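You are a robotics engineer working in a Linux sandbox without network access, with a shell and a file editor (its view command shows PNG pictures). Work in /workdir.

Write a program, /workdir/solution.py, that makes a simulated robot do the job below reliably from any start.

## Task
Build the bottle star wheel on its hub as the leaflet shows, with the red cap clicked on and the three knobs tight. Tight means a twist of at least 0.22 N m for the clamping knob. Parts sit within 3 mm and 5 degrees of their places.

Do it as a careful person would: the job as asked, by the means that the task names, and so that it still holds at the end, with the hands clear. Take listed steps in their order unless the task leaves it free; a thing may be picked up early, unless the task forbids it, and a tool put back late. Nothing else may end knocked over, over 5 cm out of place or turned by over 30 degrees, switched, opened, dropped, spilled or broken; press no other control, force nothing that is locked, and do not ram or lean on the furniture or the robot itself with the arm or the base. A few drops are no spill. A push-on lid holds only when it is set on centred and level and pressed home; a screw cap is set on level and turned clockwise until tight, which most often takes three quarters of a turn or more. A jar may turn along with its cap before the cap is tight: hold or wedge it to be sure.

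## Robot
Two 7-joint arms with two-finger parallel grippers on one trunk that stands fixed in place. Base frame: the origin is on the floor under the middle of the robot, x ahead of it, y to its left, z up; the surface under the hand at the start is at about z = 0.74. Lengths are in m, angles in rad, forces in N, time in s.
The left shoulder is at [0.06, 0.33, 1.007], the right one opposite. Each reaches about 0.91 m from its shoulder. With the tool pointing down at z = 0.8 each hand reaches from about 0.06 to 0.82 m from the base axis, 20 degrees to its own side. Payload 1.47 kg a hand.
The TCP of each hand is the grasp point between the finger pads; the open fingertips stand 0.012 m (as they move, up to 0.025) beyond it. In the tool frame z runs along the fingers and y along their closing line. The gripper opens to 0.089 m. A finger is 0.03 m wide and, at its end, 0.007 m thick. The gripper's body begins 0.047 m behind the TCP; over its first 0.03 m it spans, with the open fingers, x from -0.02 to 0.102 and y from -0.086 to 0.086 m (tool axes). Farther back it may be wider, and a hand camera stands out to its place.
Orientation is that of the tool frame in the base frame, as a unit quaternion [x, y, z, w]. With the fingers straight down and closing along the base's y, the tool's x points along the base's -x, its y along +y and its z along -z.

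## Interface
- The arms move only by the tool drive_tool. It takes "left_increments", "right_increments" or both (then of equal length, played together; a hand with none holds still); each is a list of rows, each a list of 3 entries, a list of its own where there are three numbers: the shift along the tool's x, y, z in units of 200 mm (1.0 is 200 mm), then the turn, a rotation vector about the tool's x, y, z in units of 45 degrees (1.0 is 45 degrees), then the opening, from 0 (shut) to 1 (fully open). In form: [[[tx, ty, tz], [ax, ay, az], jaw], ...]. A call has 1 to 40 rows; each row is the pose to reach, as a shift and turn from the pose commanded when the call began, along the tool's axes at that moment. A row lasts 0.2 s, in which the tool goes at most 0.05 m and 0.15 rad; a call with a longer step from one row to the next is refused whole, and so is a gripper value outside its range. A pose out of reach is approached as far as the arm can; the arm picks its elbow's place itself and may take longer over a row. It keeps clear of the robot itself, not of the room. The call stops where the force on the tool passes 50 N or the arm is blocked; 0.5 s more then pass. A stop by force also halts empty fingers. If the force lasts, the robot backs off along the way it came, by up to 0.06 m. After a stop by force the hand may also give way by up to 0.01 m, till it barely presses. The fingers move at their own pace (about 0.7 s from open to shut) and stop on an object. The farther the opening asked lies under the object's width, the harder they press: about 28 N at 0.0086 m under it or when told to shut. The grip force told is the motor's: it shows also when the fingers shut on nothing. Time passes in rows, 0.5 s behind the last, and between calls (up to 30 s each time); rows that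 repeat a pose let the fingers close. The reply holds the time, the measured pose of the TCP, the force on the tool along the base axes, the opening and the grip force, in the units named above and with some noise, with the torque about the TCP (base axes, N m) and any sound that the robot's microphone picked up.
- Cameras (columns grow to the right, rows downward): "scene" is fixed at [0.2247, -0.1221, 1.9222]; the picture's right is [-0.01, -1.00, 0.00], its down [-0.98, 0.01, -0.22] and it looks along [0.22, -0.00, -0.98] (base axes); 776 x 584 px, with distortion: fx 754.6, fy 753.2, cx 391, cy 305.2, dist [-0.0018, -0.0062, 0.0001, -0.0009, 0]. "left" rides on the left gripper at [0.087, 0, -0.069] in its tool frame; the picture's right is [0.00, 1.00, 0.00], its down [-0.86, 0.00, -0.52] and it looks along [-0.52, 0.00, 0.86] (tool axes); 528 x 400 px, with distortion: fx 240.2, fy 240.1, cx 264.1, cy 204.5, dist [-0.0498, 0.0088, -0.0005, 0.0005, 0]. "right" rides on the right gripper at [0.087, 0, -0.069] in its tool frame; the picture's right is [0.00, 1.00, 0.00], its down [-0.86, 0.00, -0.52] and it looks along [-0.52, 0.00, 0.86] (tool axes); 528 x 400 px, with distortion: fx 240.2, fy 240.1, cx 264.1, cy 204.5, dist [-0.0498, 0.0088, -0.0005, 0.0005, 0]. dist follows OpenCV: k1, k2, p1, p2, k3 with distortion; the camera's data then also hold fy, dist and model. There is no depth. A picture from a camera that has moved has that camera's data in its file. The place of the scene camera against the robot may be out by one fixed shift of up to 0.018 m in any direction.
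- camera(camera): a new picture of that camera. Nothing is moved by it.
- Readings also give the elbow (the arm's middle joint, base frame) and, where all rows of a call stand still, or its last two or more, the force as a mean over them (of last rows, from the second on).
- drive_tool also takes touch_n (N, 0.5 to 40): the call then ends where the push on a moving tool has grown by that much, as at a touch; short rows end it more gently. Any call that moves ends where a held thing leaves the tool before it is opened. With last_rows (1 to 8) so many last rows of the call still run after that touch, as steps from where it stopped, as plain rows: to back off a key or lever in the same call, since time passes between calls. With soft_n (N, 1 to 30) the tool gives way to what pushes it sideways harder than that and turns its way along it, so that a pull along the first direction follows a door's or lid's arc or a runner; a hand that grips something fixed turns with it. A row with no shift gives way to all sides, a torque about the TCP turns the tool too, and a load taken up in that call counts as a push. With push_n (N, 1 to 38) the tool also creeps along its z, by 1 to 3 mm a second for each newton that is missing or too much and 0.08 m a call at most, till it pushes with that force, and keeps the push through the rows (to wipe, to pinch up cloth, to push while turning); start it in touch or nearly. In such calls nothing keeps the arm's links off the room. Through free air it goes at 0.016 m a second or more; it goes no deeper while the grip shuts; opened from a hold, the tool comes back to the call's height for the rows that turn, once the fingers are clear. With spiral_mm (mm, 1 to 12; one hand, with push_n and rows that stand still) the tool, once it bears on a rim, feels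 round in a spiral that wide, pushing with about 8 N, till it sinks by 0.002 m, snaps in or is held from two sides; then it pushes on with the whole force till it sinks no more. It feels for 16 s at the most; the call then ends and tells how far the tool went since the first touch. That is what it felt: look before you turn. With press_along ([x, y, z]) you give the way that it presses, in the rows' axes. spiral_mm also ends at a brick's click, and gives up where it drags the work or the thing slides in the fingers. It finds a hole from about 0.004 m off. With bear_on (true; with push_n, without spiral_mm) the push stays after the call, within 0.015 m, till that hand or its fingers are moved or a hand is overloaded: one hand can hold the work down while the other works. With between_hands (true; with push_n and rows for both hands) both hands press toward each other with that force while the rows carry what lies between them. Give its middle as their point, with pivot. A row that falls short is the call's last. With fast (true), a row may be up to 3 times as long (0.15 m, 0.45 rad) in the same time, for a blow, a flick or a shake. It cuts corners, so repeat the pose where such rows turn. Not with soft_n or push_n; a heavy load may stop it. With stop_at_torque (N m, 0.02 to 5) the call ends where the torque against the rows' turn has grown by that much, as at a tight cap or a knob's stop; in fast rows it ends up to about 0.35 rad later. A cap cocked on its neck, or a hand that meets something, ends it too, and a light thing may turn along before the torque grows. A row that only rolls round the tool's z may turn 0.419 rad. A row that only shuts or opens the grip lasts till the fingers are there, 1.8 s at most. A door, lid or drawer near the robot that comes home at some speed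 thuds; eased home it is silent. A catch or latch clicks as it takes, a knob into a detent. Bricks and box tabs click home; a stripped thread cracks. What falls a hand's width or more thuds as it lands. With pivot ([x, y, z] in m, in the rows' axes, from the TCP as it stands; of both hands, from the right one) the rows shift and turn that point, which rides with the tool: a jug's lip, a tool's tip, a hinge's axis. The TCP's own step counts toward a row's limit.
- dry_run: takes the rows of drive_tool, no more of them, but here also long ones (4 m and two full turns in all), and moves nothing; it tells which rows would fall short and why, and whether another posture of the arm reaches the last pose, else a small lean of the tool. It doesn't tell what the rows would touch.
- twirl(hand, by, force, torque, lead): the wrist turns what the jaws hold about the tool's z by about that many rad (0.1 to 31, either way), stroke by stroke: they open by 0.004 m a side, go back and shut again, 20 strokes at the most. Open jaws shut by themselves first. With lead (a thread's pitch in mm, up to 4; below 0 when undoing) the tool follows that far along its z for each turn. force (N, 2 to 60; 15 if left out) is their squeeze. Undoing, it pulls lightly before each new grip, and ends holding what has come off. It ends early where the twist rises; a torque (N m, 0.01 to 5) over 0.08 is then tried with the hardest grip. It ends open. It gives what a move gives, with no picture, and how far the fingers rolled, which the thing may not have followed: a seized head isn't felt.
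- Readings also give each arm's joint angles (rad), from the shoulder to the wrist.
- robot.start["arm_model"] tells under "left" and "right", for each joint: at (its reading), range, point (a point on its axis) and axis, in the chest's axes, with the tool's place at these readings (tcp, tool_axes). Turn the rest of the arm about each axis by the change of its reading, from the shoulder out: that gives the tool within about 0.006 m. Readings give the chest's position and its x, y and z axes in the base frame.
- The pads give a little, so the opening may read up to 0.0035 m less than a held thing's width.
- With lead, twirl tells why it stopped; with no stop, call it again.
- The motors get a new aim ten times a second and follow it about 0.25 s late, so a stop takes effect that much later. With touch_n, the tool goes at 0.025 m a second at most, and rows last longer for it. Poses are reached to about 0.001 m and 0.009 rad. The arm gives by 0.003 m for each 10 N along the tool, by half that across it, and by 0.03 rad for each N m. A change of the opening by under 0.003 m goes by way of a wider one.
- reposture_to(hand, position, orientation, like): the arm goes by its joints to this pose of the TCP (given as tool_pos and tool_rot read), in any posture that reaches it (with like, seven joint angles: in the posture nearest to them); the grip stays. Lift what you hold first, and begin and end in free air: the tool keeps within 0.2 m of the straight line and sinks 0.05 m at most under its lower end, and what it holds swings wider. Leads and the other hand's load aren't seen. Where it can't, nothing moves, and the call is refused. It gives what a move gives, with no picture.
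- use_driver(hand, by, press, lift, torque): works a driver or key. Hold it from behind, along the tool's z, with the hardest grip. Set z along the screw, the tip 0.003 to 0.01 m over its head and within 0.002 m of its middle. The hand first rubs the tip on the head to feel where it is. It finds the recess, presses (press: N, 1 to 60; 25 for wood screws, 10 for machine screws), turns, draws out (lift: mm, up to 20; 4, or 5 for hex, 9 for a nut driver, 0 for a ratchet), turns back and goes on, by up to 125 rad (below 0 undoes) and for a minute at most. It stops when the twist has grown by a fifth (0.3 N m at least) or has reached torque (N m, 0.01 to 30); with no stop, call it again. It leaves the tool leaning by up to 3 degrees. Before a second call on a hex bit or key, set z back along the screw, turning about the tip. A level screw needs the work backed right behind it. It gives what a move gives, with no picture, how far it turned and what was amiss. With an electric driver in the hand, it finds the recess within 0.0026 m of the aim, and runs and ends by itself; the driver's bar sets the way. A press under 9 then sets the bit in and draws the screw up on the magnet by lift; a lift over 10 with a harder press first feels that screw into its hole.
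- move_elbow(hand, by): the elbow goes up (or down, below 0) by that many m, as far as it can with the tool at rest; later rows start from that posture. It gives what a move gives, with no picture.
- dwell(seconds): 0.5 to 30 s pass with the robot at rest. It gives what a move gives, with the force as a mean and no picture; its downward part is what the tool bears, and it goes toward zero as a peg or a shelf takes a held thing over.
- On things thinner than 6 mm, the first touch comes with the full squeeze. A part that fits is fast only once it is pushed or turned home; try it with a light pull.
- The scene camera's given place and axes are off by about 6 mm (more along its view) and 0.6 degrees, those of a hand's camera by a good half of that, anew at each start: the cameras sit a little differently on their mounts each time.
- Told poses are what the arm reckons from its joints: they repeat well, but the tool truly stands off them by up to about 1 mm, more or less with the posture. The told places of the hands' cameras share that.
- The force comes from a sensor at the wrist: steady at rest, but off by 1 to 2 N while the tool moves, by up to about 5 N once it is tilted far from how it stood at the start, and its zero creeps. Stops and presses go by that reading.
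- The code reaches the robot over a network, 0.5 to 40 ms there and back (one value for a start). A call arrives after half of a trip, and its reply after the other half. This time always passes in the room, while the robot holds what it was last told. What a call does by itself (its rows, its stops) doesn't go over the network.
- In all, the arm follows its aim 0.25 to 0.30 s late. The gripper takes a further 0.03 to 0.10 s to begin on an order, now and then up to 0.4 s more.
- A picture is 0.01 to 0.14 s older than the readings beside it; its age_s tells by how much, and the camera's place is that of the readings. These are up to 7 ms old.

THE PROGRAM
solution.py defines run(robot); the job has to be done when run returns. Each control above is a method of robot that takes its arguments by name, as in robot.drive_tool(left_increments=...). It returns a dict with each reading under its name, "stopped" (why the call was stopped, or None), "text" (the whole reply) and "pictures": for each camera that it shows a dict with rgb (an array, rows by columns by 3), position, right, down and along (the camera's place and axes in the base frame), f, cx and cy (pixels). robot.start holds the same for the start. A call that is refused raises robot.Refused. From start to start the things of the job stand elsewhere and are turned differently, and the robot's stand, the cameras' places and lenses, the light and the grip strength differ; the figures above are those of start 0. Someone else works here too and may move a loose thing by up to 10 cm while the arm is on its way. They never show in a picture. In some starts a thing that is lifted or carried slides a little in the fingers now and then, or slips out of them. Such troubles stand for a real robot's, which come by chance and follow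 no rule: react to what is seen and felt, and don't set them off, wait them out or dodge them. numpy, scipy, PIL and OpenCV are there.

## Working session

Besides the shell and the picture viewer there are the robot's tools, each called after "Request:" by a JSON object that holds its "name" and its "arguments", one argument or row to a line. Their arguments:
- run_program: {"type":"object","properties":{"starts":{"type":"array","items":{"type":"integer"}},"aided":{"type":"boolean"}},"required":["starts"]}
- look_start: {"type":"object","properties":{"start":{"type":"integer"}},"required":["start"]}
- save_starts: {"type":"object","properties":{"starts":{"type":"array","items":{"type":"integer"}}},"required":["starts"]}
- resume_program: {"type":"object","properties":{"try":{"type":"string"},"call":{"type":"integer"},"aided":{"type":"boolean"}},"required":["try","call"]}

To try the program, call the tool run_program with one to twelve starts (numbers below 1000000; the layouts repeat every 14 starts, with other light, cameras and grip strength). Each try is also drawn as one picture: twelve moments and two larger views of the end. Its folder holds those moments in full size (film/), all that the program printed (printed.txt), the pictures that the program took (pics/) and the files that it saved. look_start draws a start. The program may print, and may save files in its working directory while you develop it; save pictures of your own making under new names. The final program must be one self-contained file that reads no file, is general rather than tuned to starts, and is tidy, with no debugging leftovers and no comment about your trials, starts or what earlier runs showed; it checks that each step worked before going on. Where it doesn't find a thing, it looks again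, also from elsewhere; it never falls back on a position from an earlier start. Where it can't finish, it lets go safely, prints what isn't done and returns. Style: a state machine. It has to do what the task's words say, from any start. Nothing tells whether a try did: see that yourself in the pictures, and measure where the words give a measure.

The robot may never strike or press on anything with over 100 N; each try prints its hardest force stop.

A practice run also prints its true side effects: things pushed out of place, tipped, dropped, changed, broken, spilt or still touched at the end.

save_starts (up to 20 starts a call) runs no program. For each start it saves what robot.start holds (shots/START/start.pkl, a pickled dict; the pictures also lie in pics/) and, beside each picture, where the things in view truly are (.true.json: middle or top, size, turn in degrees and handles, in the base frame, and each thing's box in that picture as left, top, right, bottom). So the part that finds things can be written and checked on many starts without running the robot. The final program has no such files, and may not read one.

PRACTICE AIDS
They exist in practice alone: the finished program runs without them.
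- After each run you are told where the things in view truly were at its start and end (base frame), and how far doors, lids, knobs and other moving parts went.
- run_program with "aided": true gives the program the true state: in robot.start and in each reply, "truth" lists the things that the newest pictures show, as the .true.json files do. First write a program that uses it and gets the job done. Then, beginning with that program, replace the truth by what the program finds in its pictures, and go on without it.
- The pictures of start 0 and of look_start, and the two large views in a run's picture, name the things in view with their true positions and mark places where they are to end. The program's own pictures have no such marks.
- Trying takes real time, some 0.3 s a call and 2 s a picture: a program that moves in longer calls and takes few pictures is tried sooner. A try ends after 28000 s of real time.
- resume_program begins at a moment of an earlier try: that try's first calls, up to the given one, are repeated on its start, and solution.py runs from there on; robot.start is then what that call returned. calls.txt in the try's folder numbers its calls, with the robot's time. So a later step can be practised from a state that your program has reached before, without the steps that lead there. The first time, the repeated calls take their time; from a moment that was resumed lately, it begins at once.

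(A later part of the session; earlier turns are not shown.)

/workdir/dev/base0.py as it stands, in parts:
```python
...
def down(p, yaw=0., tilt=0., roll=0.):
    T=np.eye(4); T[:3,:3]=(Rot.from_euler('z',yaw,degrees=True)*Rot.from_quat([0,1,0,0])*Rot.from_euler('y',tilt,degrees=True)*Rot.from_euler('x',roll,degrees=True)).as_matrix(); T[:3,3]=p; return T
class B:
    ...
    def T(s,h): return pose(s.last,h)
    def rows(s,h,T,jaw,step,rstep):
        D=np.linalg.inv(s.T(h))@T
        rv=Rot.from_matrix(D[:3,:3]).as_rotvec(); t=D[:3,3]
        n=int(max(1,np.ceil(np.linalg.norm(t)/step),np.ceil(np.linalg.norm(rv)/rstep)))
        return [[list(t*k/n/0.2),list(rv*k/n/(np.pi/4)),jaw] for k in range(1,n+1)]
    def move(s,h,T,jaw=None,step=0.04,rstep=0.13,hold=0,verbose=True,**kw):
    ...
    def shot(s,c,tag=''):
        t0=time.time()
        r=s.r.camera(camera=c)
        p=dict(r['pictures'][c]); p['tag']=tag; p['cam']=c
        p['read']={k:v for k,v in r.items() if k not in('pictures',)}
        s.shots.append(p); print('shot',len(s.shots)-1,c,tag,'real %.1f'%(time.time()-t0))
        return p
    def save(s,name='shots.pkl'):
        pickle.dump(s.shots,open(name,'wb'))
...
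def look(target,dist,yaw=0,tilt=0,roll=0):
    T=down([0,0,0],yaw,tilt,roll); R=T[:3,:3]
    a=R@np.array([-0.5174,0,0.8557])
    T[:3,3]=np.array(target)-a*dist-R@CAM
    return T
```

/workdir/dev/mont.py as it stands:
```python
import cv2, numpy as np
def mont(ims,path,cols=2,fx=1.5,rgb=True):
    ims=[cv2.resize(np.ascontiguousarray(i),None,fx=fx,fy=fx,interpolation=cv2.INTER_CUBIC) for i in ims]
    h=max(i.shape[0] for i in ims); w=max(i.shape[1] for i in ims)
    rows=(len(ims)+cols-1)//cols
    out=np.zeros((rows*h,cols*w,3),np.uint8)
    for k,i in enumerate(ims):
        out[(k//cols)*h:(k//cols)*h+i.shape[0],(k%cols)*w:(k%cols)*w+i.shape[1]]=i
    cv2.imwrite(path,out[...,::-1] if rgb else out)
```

View /workdir/view/a.png

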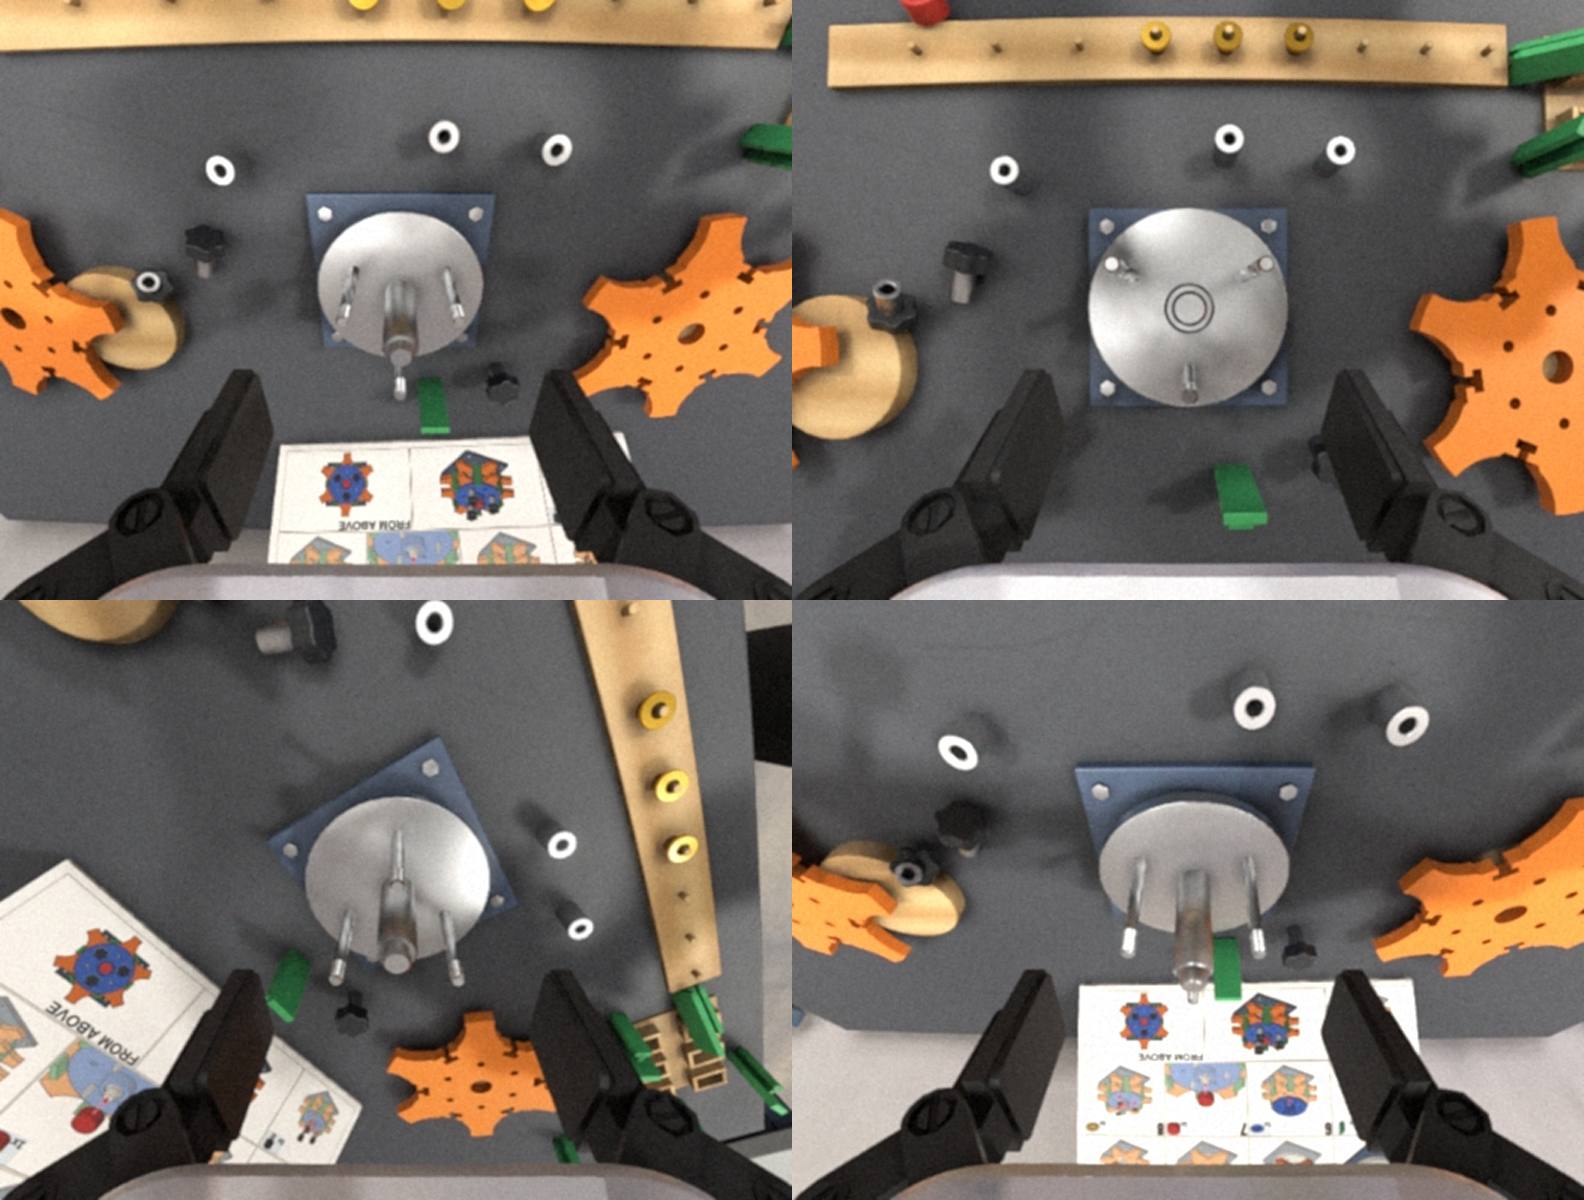

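View /workdir/view/b.png

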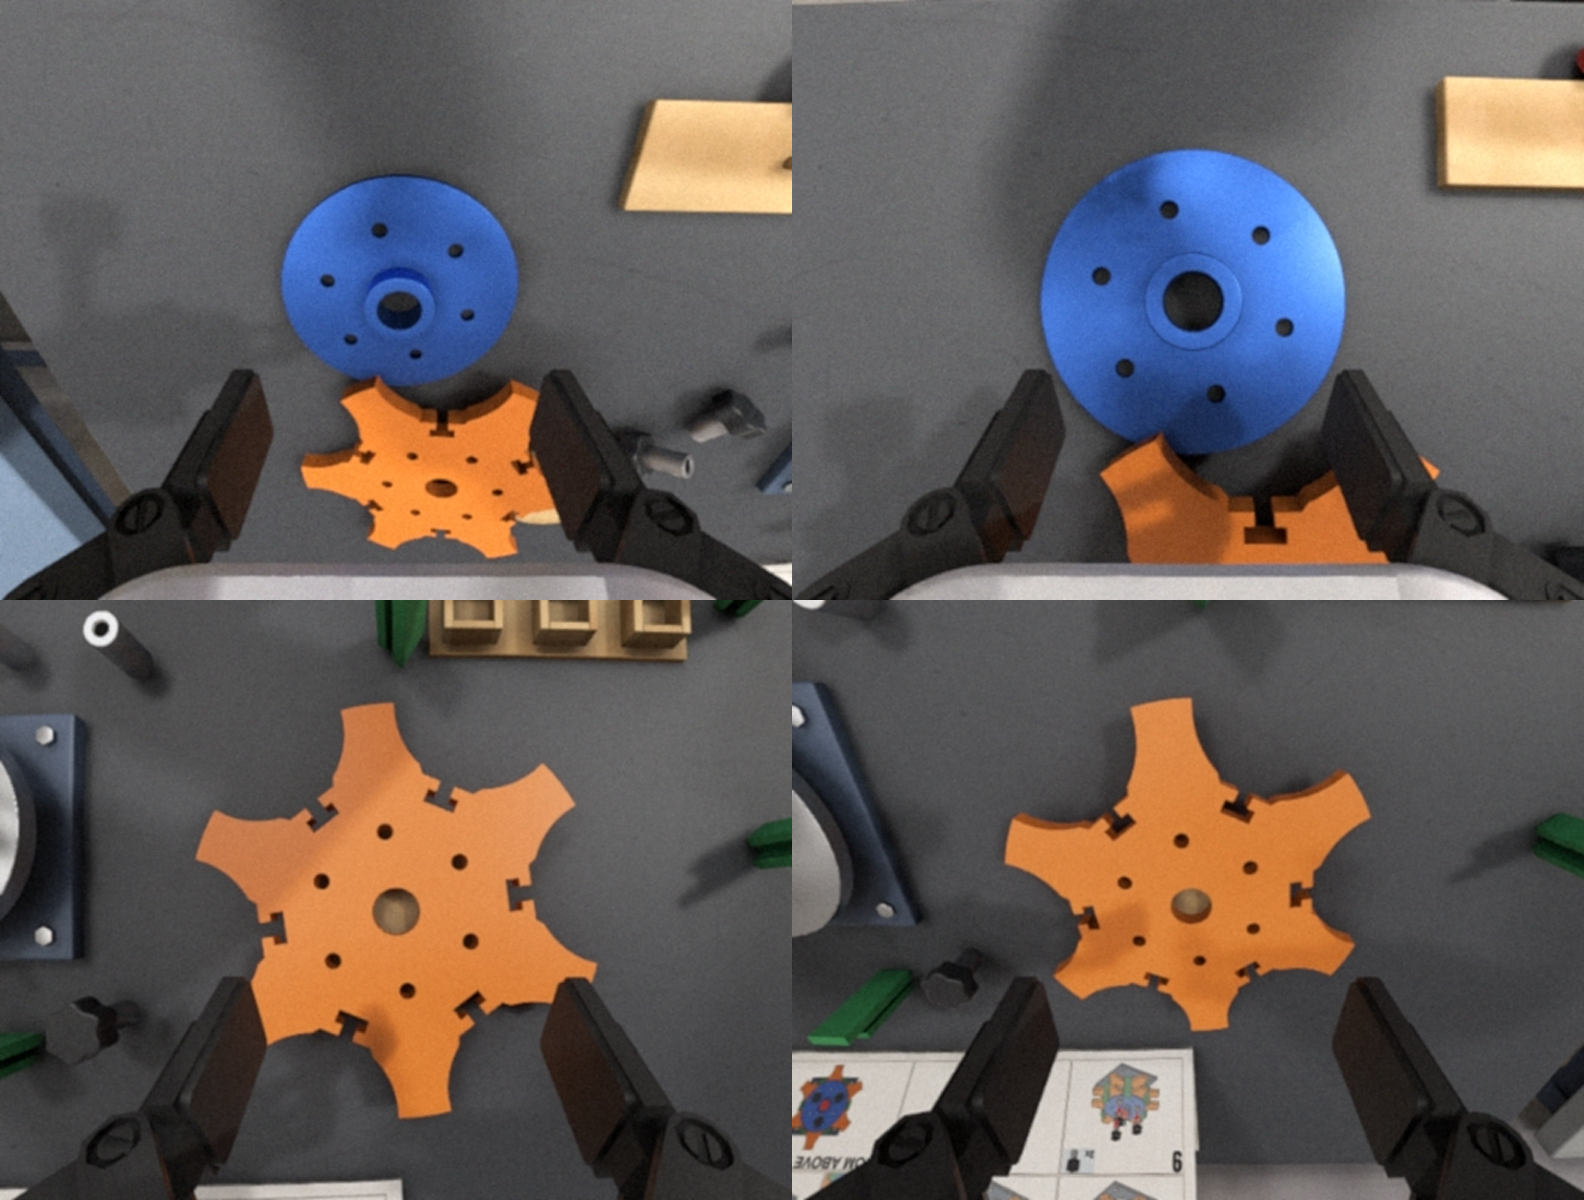

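View /workdir/view/c.png

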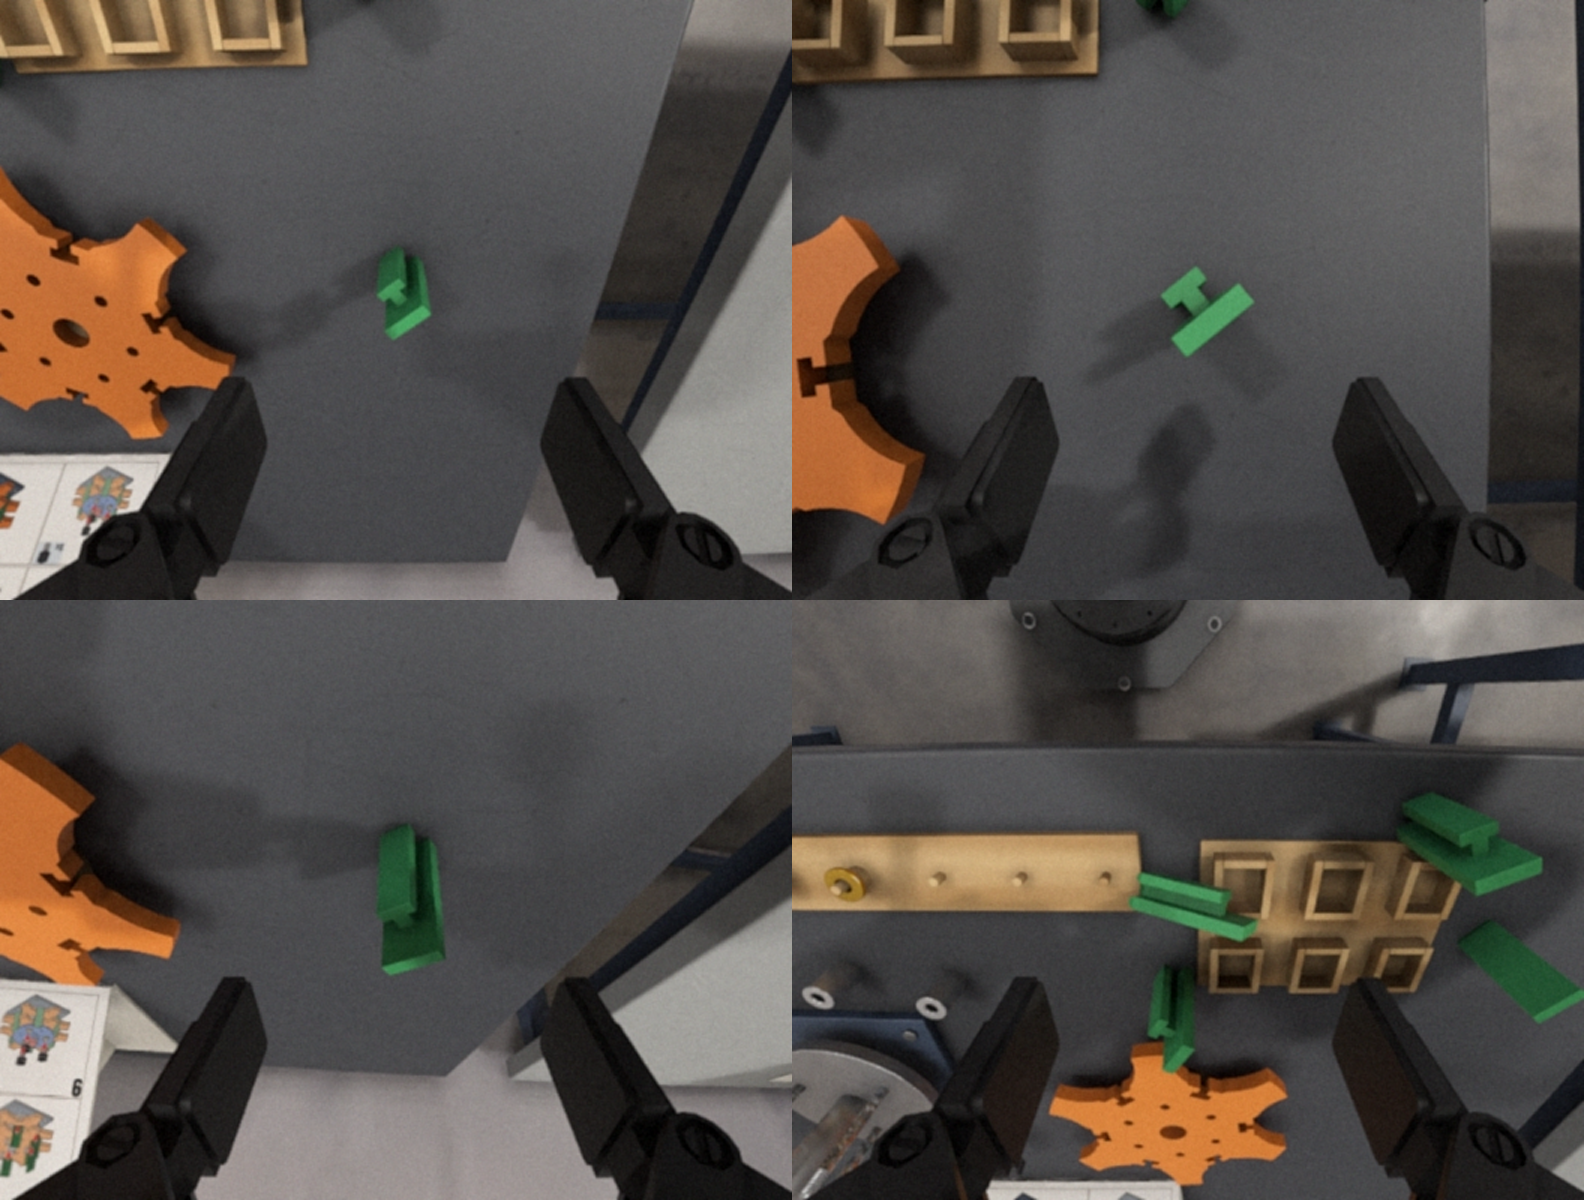

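View /workdir/view/d.png

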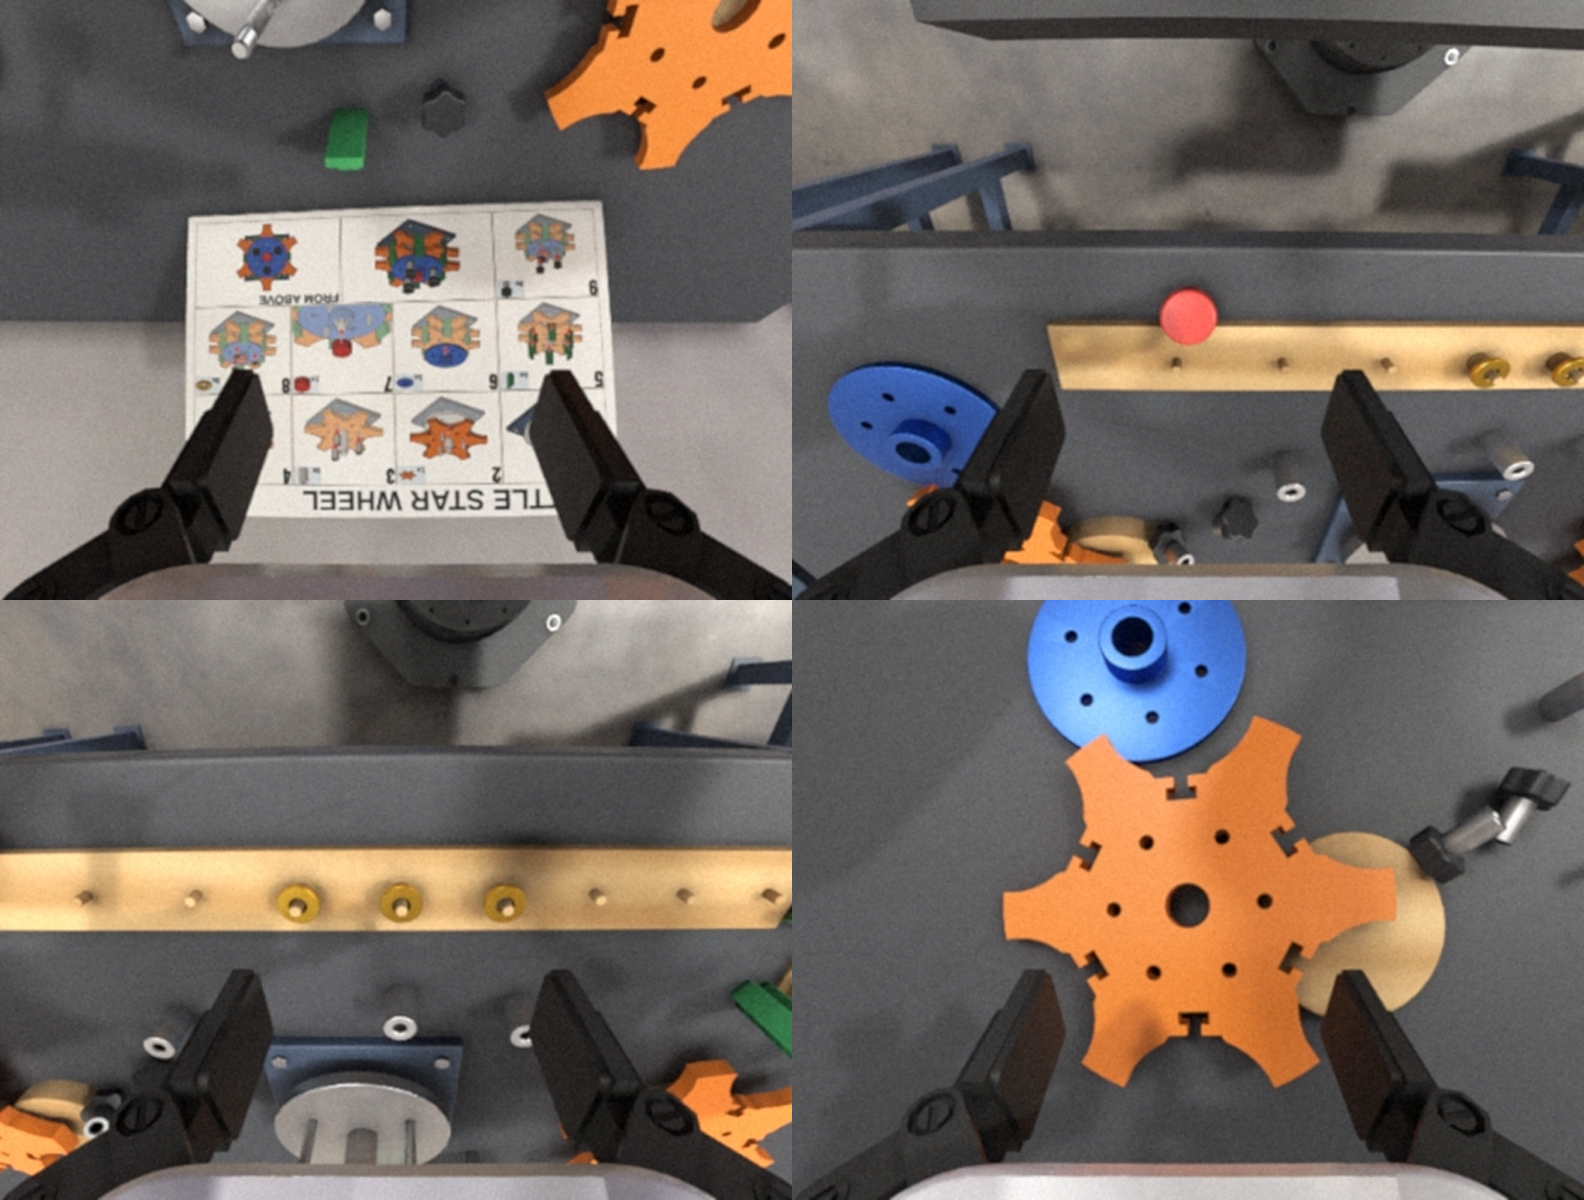

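```bash
cd /workdir; cat > dev/rect.py <<'E'
import numpy as np, cv2
def proj(p,P):
    d=P-p['position']; z=d@p['along']; x=d@p['right']/z; y=d@p['down']/z
    k1,k2,p1,p2,k3=p['dist']; r2=x*x+y*y; g=1+k1*r2+k2*r2*r2+k3*r2**3
    xd=x*g+2*p1*x*y+p2*(r2+2*x*x); yd=y*g+p1*(r2+2*y*y)+2*p2*x*y
    return p['f']*xd+p['cx'],p['fy']*yd+p['cy']
def rect(p,c,half,res,yaw=0,grid=0.01,hv=None):
    hv=hv or half
    a=np.arange(-half,half,res); b=np.arange(-hv,hv,res); A,Bm=np.meshgrid(a,-b); cs,sn=np.cos(np.radians(yaw)),np.sin(np.radians(yaw))
    P=np.stack([c[0]+cs*A-sn*Bm,c[1]+sn*A+cs*Bm,c[2]+0*A],-1)
    u,v=proj(p,P); im=cv2.remap(p['rgb'],u.astype('f4'),v.astype('f4'),cv2.INTER_CUBIC)
    if grid:
        for g in np.arange(-np.floor(half/grid),np.floor(half/grid)+1):
            for g2 in np.arange(-np.floor(hv/grid),np.floor(hv/grid)+1):
                x=int(round((g*grid+half)/res)); y=int(round((g2*grid+hv)/res))
                cv2.drawMarker(im,(x,y),(255,255,255) if (g or g2) else (255,0,0),cv2.MARKER_CROSS,5)
    return im
E
python3 - <<'E'
import sys,pickle; sys.path.insert(0,'dev')
from mont import *; from rect import *
S=pickle.load(open('runs/003_start0/shots.pkl','rb'))
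p=S[12]
im=rect(p,[0.575,0.12,0.77],0.125,0.00025,-82,grid=0)
a=im[...,0].astype(float)-im[...,2]
m=(a>55).astype('u1')
n,l,st,ce=cv2.connectedComponentsWithStats(1-m)
for i in range(1,n):
    if 200<st[i,4]<20000: print(np.round((ce[i]*0.00025-0.125)*1e3,2), round(2*np.sqrt(st[i,4]/np.pi)*0.25,2))
cv2.imwrite('view/a.png',rect(p,[0.575,0.12,0.77],0.125,0.0002,-82)[...,::-1])
E
```

```text
[ -1.94 -41.7 ] 5.3
[-38.55 -20.8 ] 5.42
[ 34.42 -20.5 ] 5.0
[-2.81  3.42] 15.9
[-38.69  21.54] 5.5
[34.42 21.68] 5.57
[-2.2  42.62] 5.56
```

View /workdir/view/a.png

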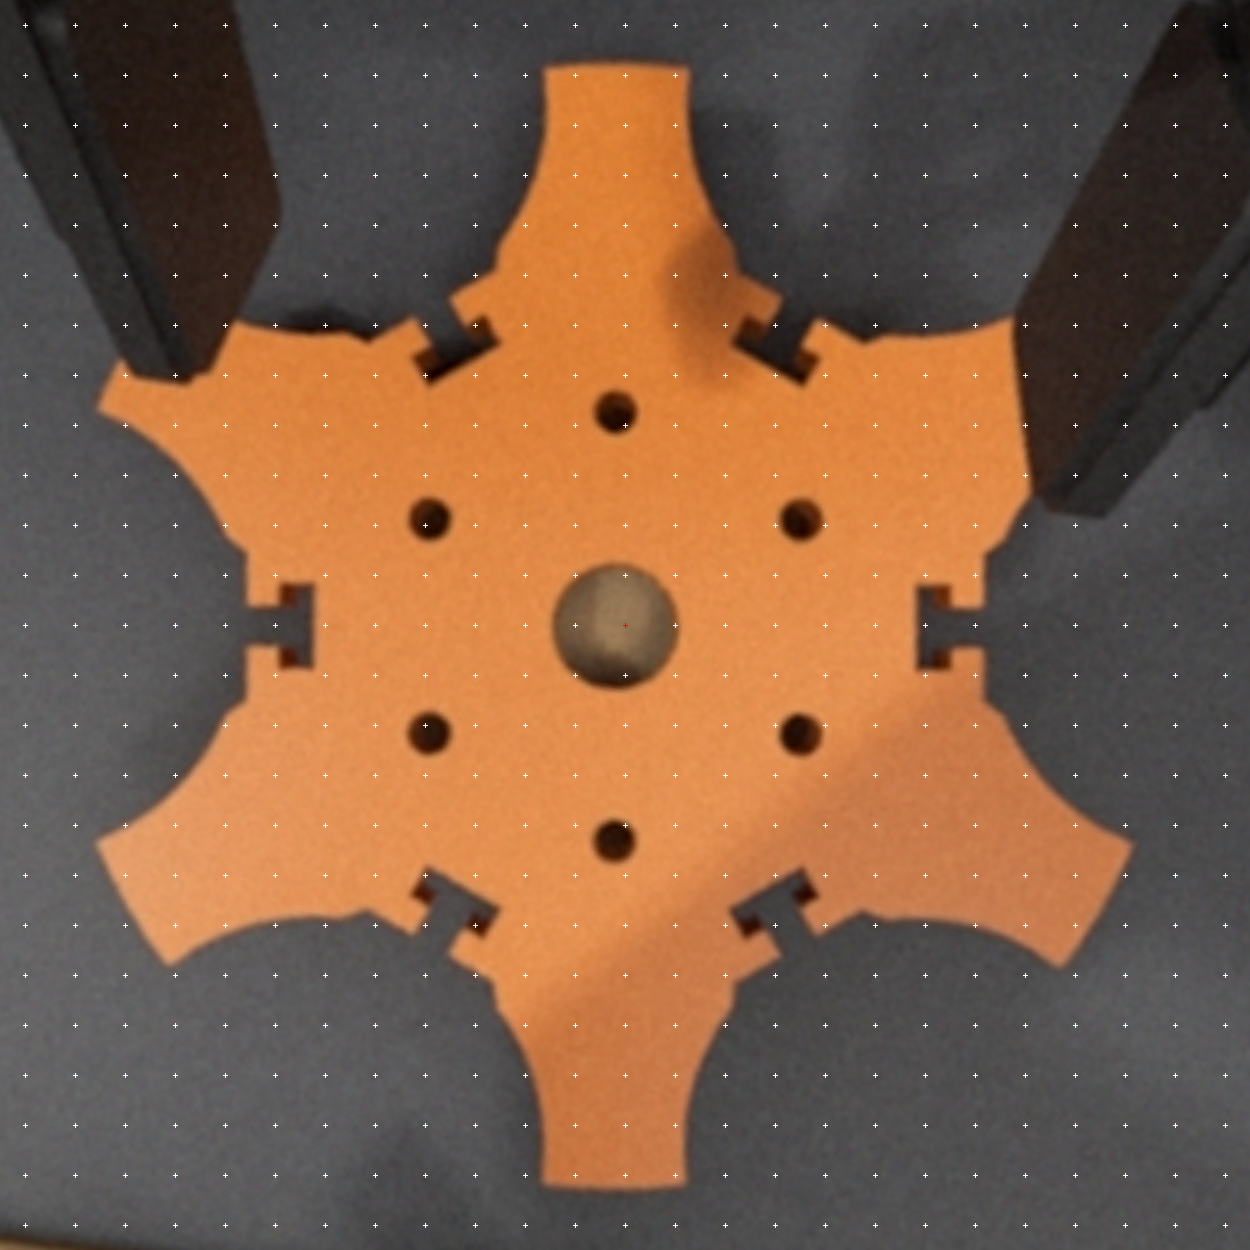

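```bash
cd /workdir
cat > dev/kin0.py <<'E'
import numpy as np, pickle
from scipy.spatial.transform import Rotation as Rot
def fk(m,q):
    R=np.eye(3); t=np.zeros(3); pts=[]; axs=[]
    for i in range(7):
        a=np.array(m['axis'][i]); a/=np.linalg.norm(a); p=np.array(m['point'][i])
        pts.append(R@p+t); axs.append(R@a)
        Ri=Rot.from_rotvec(a*(q[i]-m['at'][i])).as_matrix()
        t=R@(p-Ri@p)+t; R=R@Ri
    return R@np.array(m['tcp'])+t, R@np.array(m['tool_axes']).T, np.array(pts), np.array(axs)
if __name__=='__main__':
    d=pickle.load(open('shots/0/start.pkl','rb'))
    np.set_printoptions(precision=4,suppress=True)
    for h in('left','right'):
        p,R,pts,axs=fk(d['arm_model'][h],np.zeros(7)); print(h,p,R,pts,axs,sep='\n')
    S=pickle.load(open('runs/003_start0/shots.pkl','rb'))
    for s in S[:-1]:
        h=s['cam']; r=s['read']; p,R,pts,axs=fk(d['arm_model'][h],r[h+'_joint angles'])
        Rm=Rot.from_quat(r[h+'_tool_rot']).as_matrix()
        Rc=np.array([s['right'],s['down'],s['along']]).T
        print(h,r[h+'_joint angles'],(p+r['chest position']-r[h+'_tool_pos'])*1e3,Rot.from_matrix(Rm.T@R).as_rotvec(), Rm.T@(s['position']-r[h+'_tool_pos']))
    print(s['position'],s['right'],s['along'], Rm.T@Rc)
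E
python3 dev/kin0.py; grep -c . runs/003_start0/printed.txt; python3 -c "
import pickle
S=pickle.load(open('runs/003_start0/shots.pkl','rb')); print(S[3]['read'].keys()); print(S[3]['read']['text'][:300]); print(repr(S[3]['position']), repr(S[3]['right']))"
```

```text
left
[-0.0409  0.3301  0.8822]
[[-1.     -0.      0.0001]
 [ 0.     -1.      0.    ]
 [ 0.0001  0.      1.    ]]
[[ 0.06    0.33    0.    ]
 [ 0.06    0.33    0.    ]
 [ 0.06    0.33    0.293 ]
 [ 0.1125  0.33    0.293 ]
 [ 0.035   0.33    0.6355]
 [ 0.035   0.33    0.6355]
 [-0.041   0.33    0.7324]]
[[ 0.      0.     -1.    ]
 [ 0.0001  1.      0.    ]
 [-0.      0.     -1.    ]
 [-0.      1.      0.    ]
 [-0.0001  0.     -1.    ]
 [-0.      1.      0.    ]
 [-0.0001 -0.     -1.    ]]
right
[-0.0406 -0.33    0.8823]
[[-1.      0.0002  0.0001]
 [-0.0002 -1.      0.0001]
 [ 0.0001  0.0001  1.    ]]
[[ 0.06   -0.33    0.    ]
 [ 0.06   -0.33    0.    ]
 [ 0.06   -0.33    0.293 ]
 [ 0.1126 -0.33    0.293 ]
 [ 0.0352 -0.33    0.6355]
 [ 0.0352 -0.33    0.6355]
 [-0.0407 -0.33    0.7325]]
[[ 0.      0.      1.    ]
 [-0.0001  1.      0.    ]
 [-0.      0.      1.    ]
 [-0.0002  1.     -0.    ]
 [ 0.0001  0.      1.    ]
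 [-0.0002  1.     -0.    ]
 [ 0.0001  0.0001  1.    ]]
67
dict_keys(['stopped', 'text', 'taken'])
taken
array([ 0.4154, -0.0976,  1.0052]) array([ 4.238e-01,  9.057e-01, -6.000e-04])Traceback (most recent call last):
  File "/workdir/dev/kin0.py", line 18, in <module>
    h=s['cam']; r=s['read']; p,R,pts,axs=fk(d['arm_model'][h],r[h+'_joint angles'])
                                                              ~^^^^^^^^^^^^^^^^^^^
KeyError: 'right_joint angles'
```

```bash
cd /workdir; cat > dev/base1.py <<'E'
def yawmove(b,h,T,y0,y1,**kw):
    pass
class Log:
    def __init__(s,robot): s._r=robot; s.log=[]; s.start=robot.start; s.Refused=robot.Refused
    def __getattr__(s,n):
        f=getattr(s._r,n)
        def g(**kw):
            r=f(**kw)
            s.log.append((n,kw,{k:v for k,v in r.items() if k!='pictures'})); return r
        return g
E
sed -i "s/p\['read'\]={k:v for k,v in r.items() if k not in('pictures',)}/p['read']={k:v for k,v in s.last.items() if k not in('pictures',)}/" dev/base0.py
cat > dev/e2.py <<'E'
def run(robot):
    robot=Log(robot); b=B(robot)
    def lk(h,t,d,yaw,tilt,tag,roll=0):
        b.move(h,look(t,d,yaw,tilt,roll),hold=2,verbose=False); b.shot(h,tag)
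    b.move('right',down([0.35,-0.40,1.1]))
    P=[0.575,0.12,0.77]
    for d,y,t,r in [(0.2,0,31,0),(0.2,50,10,0),(0.2,110,31,0),(0.2,170,10,0),(0.28,220,20,0),(0.2,150,0,20),(0.2,90,-10,0),(0.3,20,0,-20)]:
        lk('left',P,d,y,t,'plateL',r)
    b.move('left',down([0.45,0.25,1.0],0))
    pad=[0.534,0.349,0.785]
    lk('left',[0.534,0.349,0.81],0.105,0,31,'pad')
    b.move('left',down([0.5,0.33,0.95],0))
    lk('left',pad,0.16,40,-10,'pad'); lk('left',pad,0.16,85,-10,'pad')
    b.move('left',down([0.5,0.33,0.95],85))
    b.move('left',look(pad,0.17,130,-10))
    lk('left',pad,0.14,130,-35,'pad')
    b.move('left',down([0.5,0.33,0.98],130)); b.move('left',down([0.45,0.25,0.98],40))
    lk('left',[0.36,0.22,0.75],0.19,40,20,'tray'); lk('left',[0.36,0.22,0.75],0.2,0,0,'tray')
    lk('left',[0.638,-0.048,0.78],0.17,0,31,'knob')
    b.move('left',down([0.45,0.2,1.0],0))
    # gripper views
    b.move('left',down([0.42,0.12,1.05],0))
    print(robot.dry_run(right_increments=b.rows('right',look([0.42,0.12,1.12],0.33,60,-59),1,1,1))['text'])
    b.move('right',down([0.3,-0.3,1.1],30))
    lk('right',[0.40,0.12,1.12],0.33,60,-59,'grip')
    for y in (60,150): 
        b.move('left',down([0.42,0.12,1.05],y),hold=2); b.shot('right','grip')
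        b.move('left',down([0.42,0.12,1.05],y),jaw=0.3,hold=5); b.shot('right','grip')
        b.move('left',down([0.42,0.12,1.05],y),jaw=1,hold=5)
    b.move('left',down([0.42,0.12,1.05],240),hold=2); b.shot('right','grip')
    b.move('left',down([0.42,0.2,1.05],120))
    b.move('left',down([0.3,0.3,1.1],0))
    b.move('right',down([0.35,-0.2,1.1],0))
    b.move('right',down([0.42,-0.12,1.05],-120))
    lk('left',[0.42,-0.12,1.12],0.33,-30,-59,'gripR')
    b.move('right',down([0.42,-0.12,1.05],-30),hold=2); b.shot('left','gripR')
    b.move('left',down([0.35,0.4,1.1],0))
    hub=[0.53,-0.15,0.81]
    b.move('right',down([0.42,-0.15,1.0],0))
    for d,y,t in [(0.19,0,31),(0.19,-60,10),(0.19,-120,10),(0.19,-180,20),(0.2,-90,-10),(0.19,-30,-20),(0.15,0,-35),(0.15,20,-50)]:
        lk('right',hub,d,y,t,'hub')
    b.move('right',down([0.42,-0.2,1.0],0))
    lk('right',[0.433,-0.279,0.77],0.13,0,31,'spacer')
    lk('right',[0.50,-0.325,0.78],0.13,0,31,'knobs')
    lk('right',[0.48,-0.315,0.765],0.16,0,0,'knobs')
    lk('right',[0.48,-0.315,0.765],0.17,-10,-30,'knobs')
    b.move('right',down([0.42,-0.3,0.95],0))
    lk('right',[0.288,-0.357,0.755],0.13,0,31,'cap')
    lk('right',[0.288,-0.357,0.755],0.15,-70,0,'cap')
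    lk('right',[0.288,-0.357,0.75],0.14,-90,-30,'cap')
    b.move('right',down([0.33,-0.2,0.95],-60))
    lk('right',[0.33,-0.15,0.76],0.125,0,31,'washer')
    lk('right',[0.33,-0.15,0.76],0.15,0,0,'washer')
    lk('right',[0.33,-0.173,0.76],0.14,40,-30,'washer')
    b.move('right',down([0.4,-0.3,0.98],0))
    D=[0.408,-0.548,0.75]
    lk('right',D,0.16,0,31,'disc'); lk('right',D,0.17,-60,0,'disc'); lk('right',D,0.17,-60,-30,'disc')
    b.move('right',down([0.5,-0.5,0.98],-30))
    P=[0.563,-0.515,0.76]
    for d,y,t,r in [(0.2,0,31,0),(0.2,-50,10,0),(0.2,-110,31,0),(0.2,-170,10,0),(0.28,-220,20,0),(0.2,-150,0,20),(0.2,-90,-10,0),(0.3,-20,0,-20)]:
        lk('right',P,d,y,t,'plateR',r)
    b.save(); pickle.dump(robot.log,open('log.pkl','wb'))
E
cat dev/base0.py dev/base1.py dev/e2.py > solution.py
```

```text
(no output)
```

Request:
{"name": "run_program", "arguments": {
  "starts": [0]
}}

```text
start 0: the program ran to its end; ended at 185 s after 128 calls; force stops 0; side effects: none; picture: runs/004_start0/film.png
truly, at the start (base frame, m): star plate middle [0.575, 0.12, 0.764], turned -82.0 degrees; star plate middle [0.563, -0.515, 0.759], turned 3.0 degrees; pocket pad middle [0.294, 0.261, 0.775], turned 25.0 degrees; pocket pad middle [0.412, 0.122, 0.775], turned 61.0 degrees; pocket pad middle [0.662, -0.117, 0.775], turned -179.0 degrees; pocket pad middle [0.379, 0.335, 0.775], turned -129.0 degrees; pocket pad middle [0.534, 0.349, 0.775], turned 40.0 degrees; pocket pad middle [0.338, 0.136, 0.764], turned -10.0 degrees; spacer middle [0.412, -0.121, 0.755], turned 177.0 degrees; brass washer middle [0.33, -0.067, 0.759], turned -90.0 degrees; spacer middle [0.433, -0.279, 0.755], turned 146.0 degrees; brass washer middle [0.33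, -0.12, 0.759], turned -90.0 degrees; spacer middle [0.42, -0.042, 0.755], turned -51.0 degrees; brass washer middle [0.33, -0.173, 0.759], turned -90.0 degrees; clamp disc middle [0.408, -0.548, 0.75], turned -76.0 degrees; clamping knob middle [0.638, -0.048, 0.76], turned -178.0 degrees
truly, at the end (base frame, m): star plate middle [0.575, 0.12, 0.764], turned -82.0 degrees; star plate middle [0.563, -0.515, 0.759], turned 3.0 degrees; pocket pad middle [0.294, 0.261, 0.775], turned 25.0 degrees; pocket pad middle [0.412, 0.122, 0.775], turned 61.0 degrees; pocket pad middle [0.662, -0.117, 0.775], turned -179.0 degrees; pocket pad middle [0.379, 0.335, 0.775], turned -129.0 degrees; pocket pad middle [0.534, 0.349, 0.775], turned 40.0 degrees; pocket pad middle [0.338, 0.136, 0.764], turned -10.0 degrees; spacer middle [0.412, -0.121, 0.755], turned 177.0 degrees; brass washer middle [0.33, -0.067, 0.759], turned -90.0 degrees; spacer middle [0.433, -0.279, 0.755], turned 146.0 degrees; brass washer middle [0.33, -0.12, 0.759], turned -90.0 degrees; spacer middle [0.42, -0.042, 0.755], turned -51.0 degrees; brass washer middle [0.33, -0.173, 0.759], turned -90.0 degrees; clamp disc middle [0.408, -0.548, 0.75], turned -76.0 degrees; clamping knob middle [0.638, -0.048, 0.76], turned -178.0 degrees
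]
left move 17 err mm [-1.  -0.8  0.4] [ 0.     0.002 -0.004] F [-0.3, 0.1, 0.0] Tq [-0.02, -0.03, -0.01] op 0.0889 0.1 stop None t 86.2 real 1.6 []
right move 12 err mm [-0.3 -0.4 -0.2] [-0.004 -0.006  0.004] F [0.4, -0.1, 0.0] Tq [0.01, 0.06, 0.01] op 0.0889 0.0 stop None t 89.1 real 1.6 []
right move 17 err mm [-0.4  0.9 -0.8] [ 0.005  -0.0087 -0.0018] F [-0.1, -0.5, -0.6] Tq [0.06, -0.02, 0.0] op 0.0889 0.0 stop None t 93.1 real 1.6 []
shot 21 left gripR real 0.9
right move 15 err mm [ 0.4 -0.3 -0.1] [-0.0019  0.0005  0.0003] F [0.0, 0.1, -0.2] Tq [-0.02, 0.01, 0.0] op 0.0889 0.0 stop None t 99.5 real 1.7 []
shot 22 left gripR real 1.3
left move 11 err mm [ 0.4 -0.2 -1.6] [ 0.002  0.    -0.002] F [-0.1, 0.1, -0.3] Tq [-0.01, -0.01, 0.0] op 0.0889 0.0 stop None t 102.4 real 2.4 []
right move 5 err mm [-0.6  0.5 -0.1] [0.    0.002 0.006] F [-0.2, 0.1, 0.0] Tq [-0.02, -0.04, 0.0] op 0.0889 0.1 stop None t 104.0 real 1.3 []
shot 23 right hub real 1.3
shot 24 right hub real 0.7
shot 25 right hub real 1.0
shot 26 right hub real 0.6
shot 27 right hub real 1.1
shot 28 right hub real 0.8
shot 29 right hub real 0.6
shot 30 right hub real 1.1
right move 8 err mm [-0.1 -0.9  0.1] [ 0.    -0.004 -0.008] F [0.2, 0.2, 0.2] Tq [-0.03, 0.02, 0.0] op 0.0889 0.0 stop None t 127.7 real 1.8 []
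shot 31 right spacer real 0.6
shot 32 right knobs real 0.8
shot 33 right knobs real 1.4
shot 34 right knobs real 1.0
right move 5 err mm [-0.1  0.2  0.4] [ 0.002 -0.006  0.002] F [0.0, -0.2, -0.1] Tq [0.02, 0.0, 0.01] op 0.0889 0.0 stop None t 137.0 real 1.4 []
shot 35 right cap real 0.7
shot 36 right cap real 1.6
shot 37 right cap real 1.5
right move 6 err mm [-0.6  1.   0.3] [ 0.0025 -0.0037  0.    ] F [-0.3, -0.2, 0.0] Tq [0.03, -0.04, 0.01] op 0.0889 0.1 stop None t 146.2 real 1.4 []
shot 38 right washer real 0.7
shot 39 right washer real 1.4
shot 40 right washer real 0.7
right move 7 err mm [-0.3  0.1 -0.1] [-0.006  0.002  0.   ] F [-0.2, 0.0, -0.2] Tq [-0.01, -0.03, 0.01] op 0.0889 0.0 stop None t 156.2 real 1.0 []
shot 41 right disc real 0.6
shot 42 right disc real 1.2
shot 43 right disc real 0.7
right move 6 err mm [ 0.4 -0.5 -0.4] [0.0044 0.0009 0.0047] F [-0.1, -0.5, 0.1] Tq [0.05, -0.02, 0.01] op 0.0889 0.1 stop None t 165.4 real 0.9 []
shot 44 right plateR real 0.6
shot 45 right plateR real 0.6
shot 46 right plateR real 0.6
shot 47 right plateR real 1.0
shot 48 right plateR real 0.6
shot 49 right plateR real 0.6
shot 50 right plateR real 0.6
shot 51 right plateR real 1.0
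```

```bash
cd /workdir; grep -v '^shot\|move' runs/004_start0/printed.txt | head; python3 - <<'E'
import sys,pickle; sys.path.insert(0,'dev')
from mont import *
S=pickle.load(open('runs/004_start0/shots.pkl','rb'))
print([(i,s['tag']) for i,s in enumerate(S) if s['tag'] in('grip','gripR','pad','tray','knob')])
mont([S[i]['rgb'][::-1,::-1][60:340,120:420] for i in (15,18,19,17,21,22)],'view/a.png',3,1.8)
mont([S[i]['rgb'][::-1,::-1][100:290,165:365] for i in (30,29,23,11,10,8,32,33,34,36,37,40)],'view/b.png',4,2)
E
```

```text
every row is in reach
[(8, 'pad'), (9, 'pad'), (10, 'pad'), (11, 'pad'), (12, 'tray'), (13, 'tray'), (14, 'knob'), (15, 'grip'), (16, 'grip'), (17, 'grip'), (18, 'grip'), (19, 'grip'), (20, 'grip'), (21, 'gripR'), (22, 'gripR')]
```

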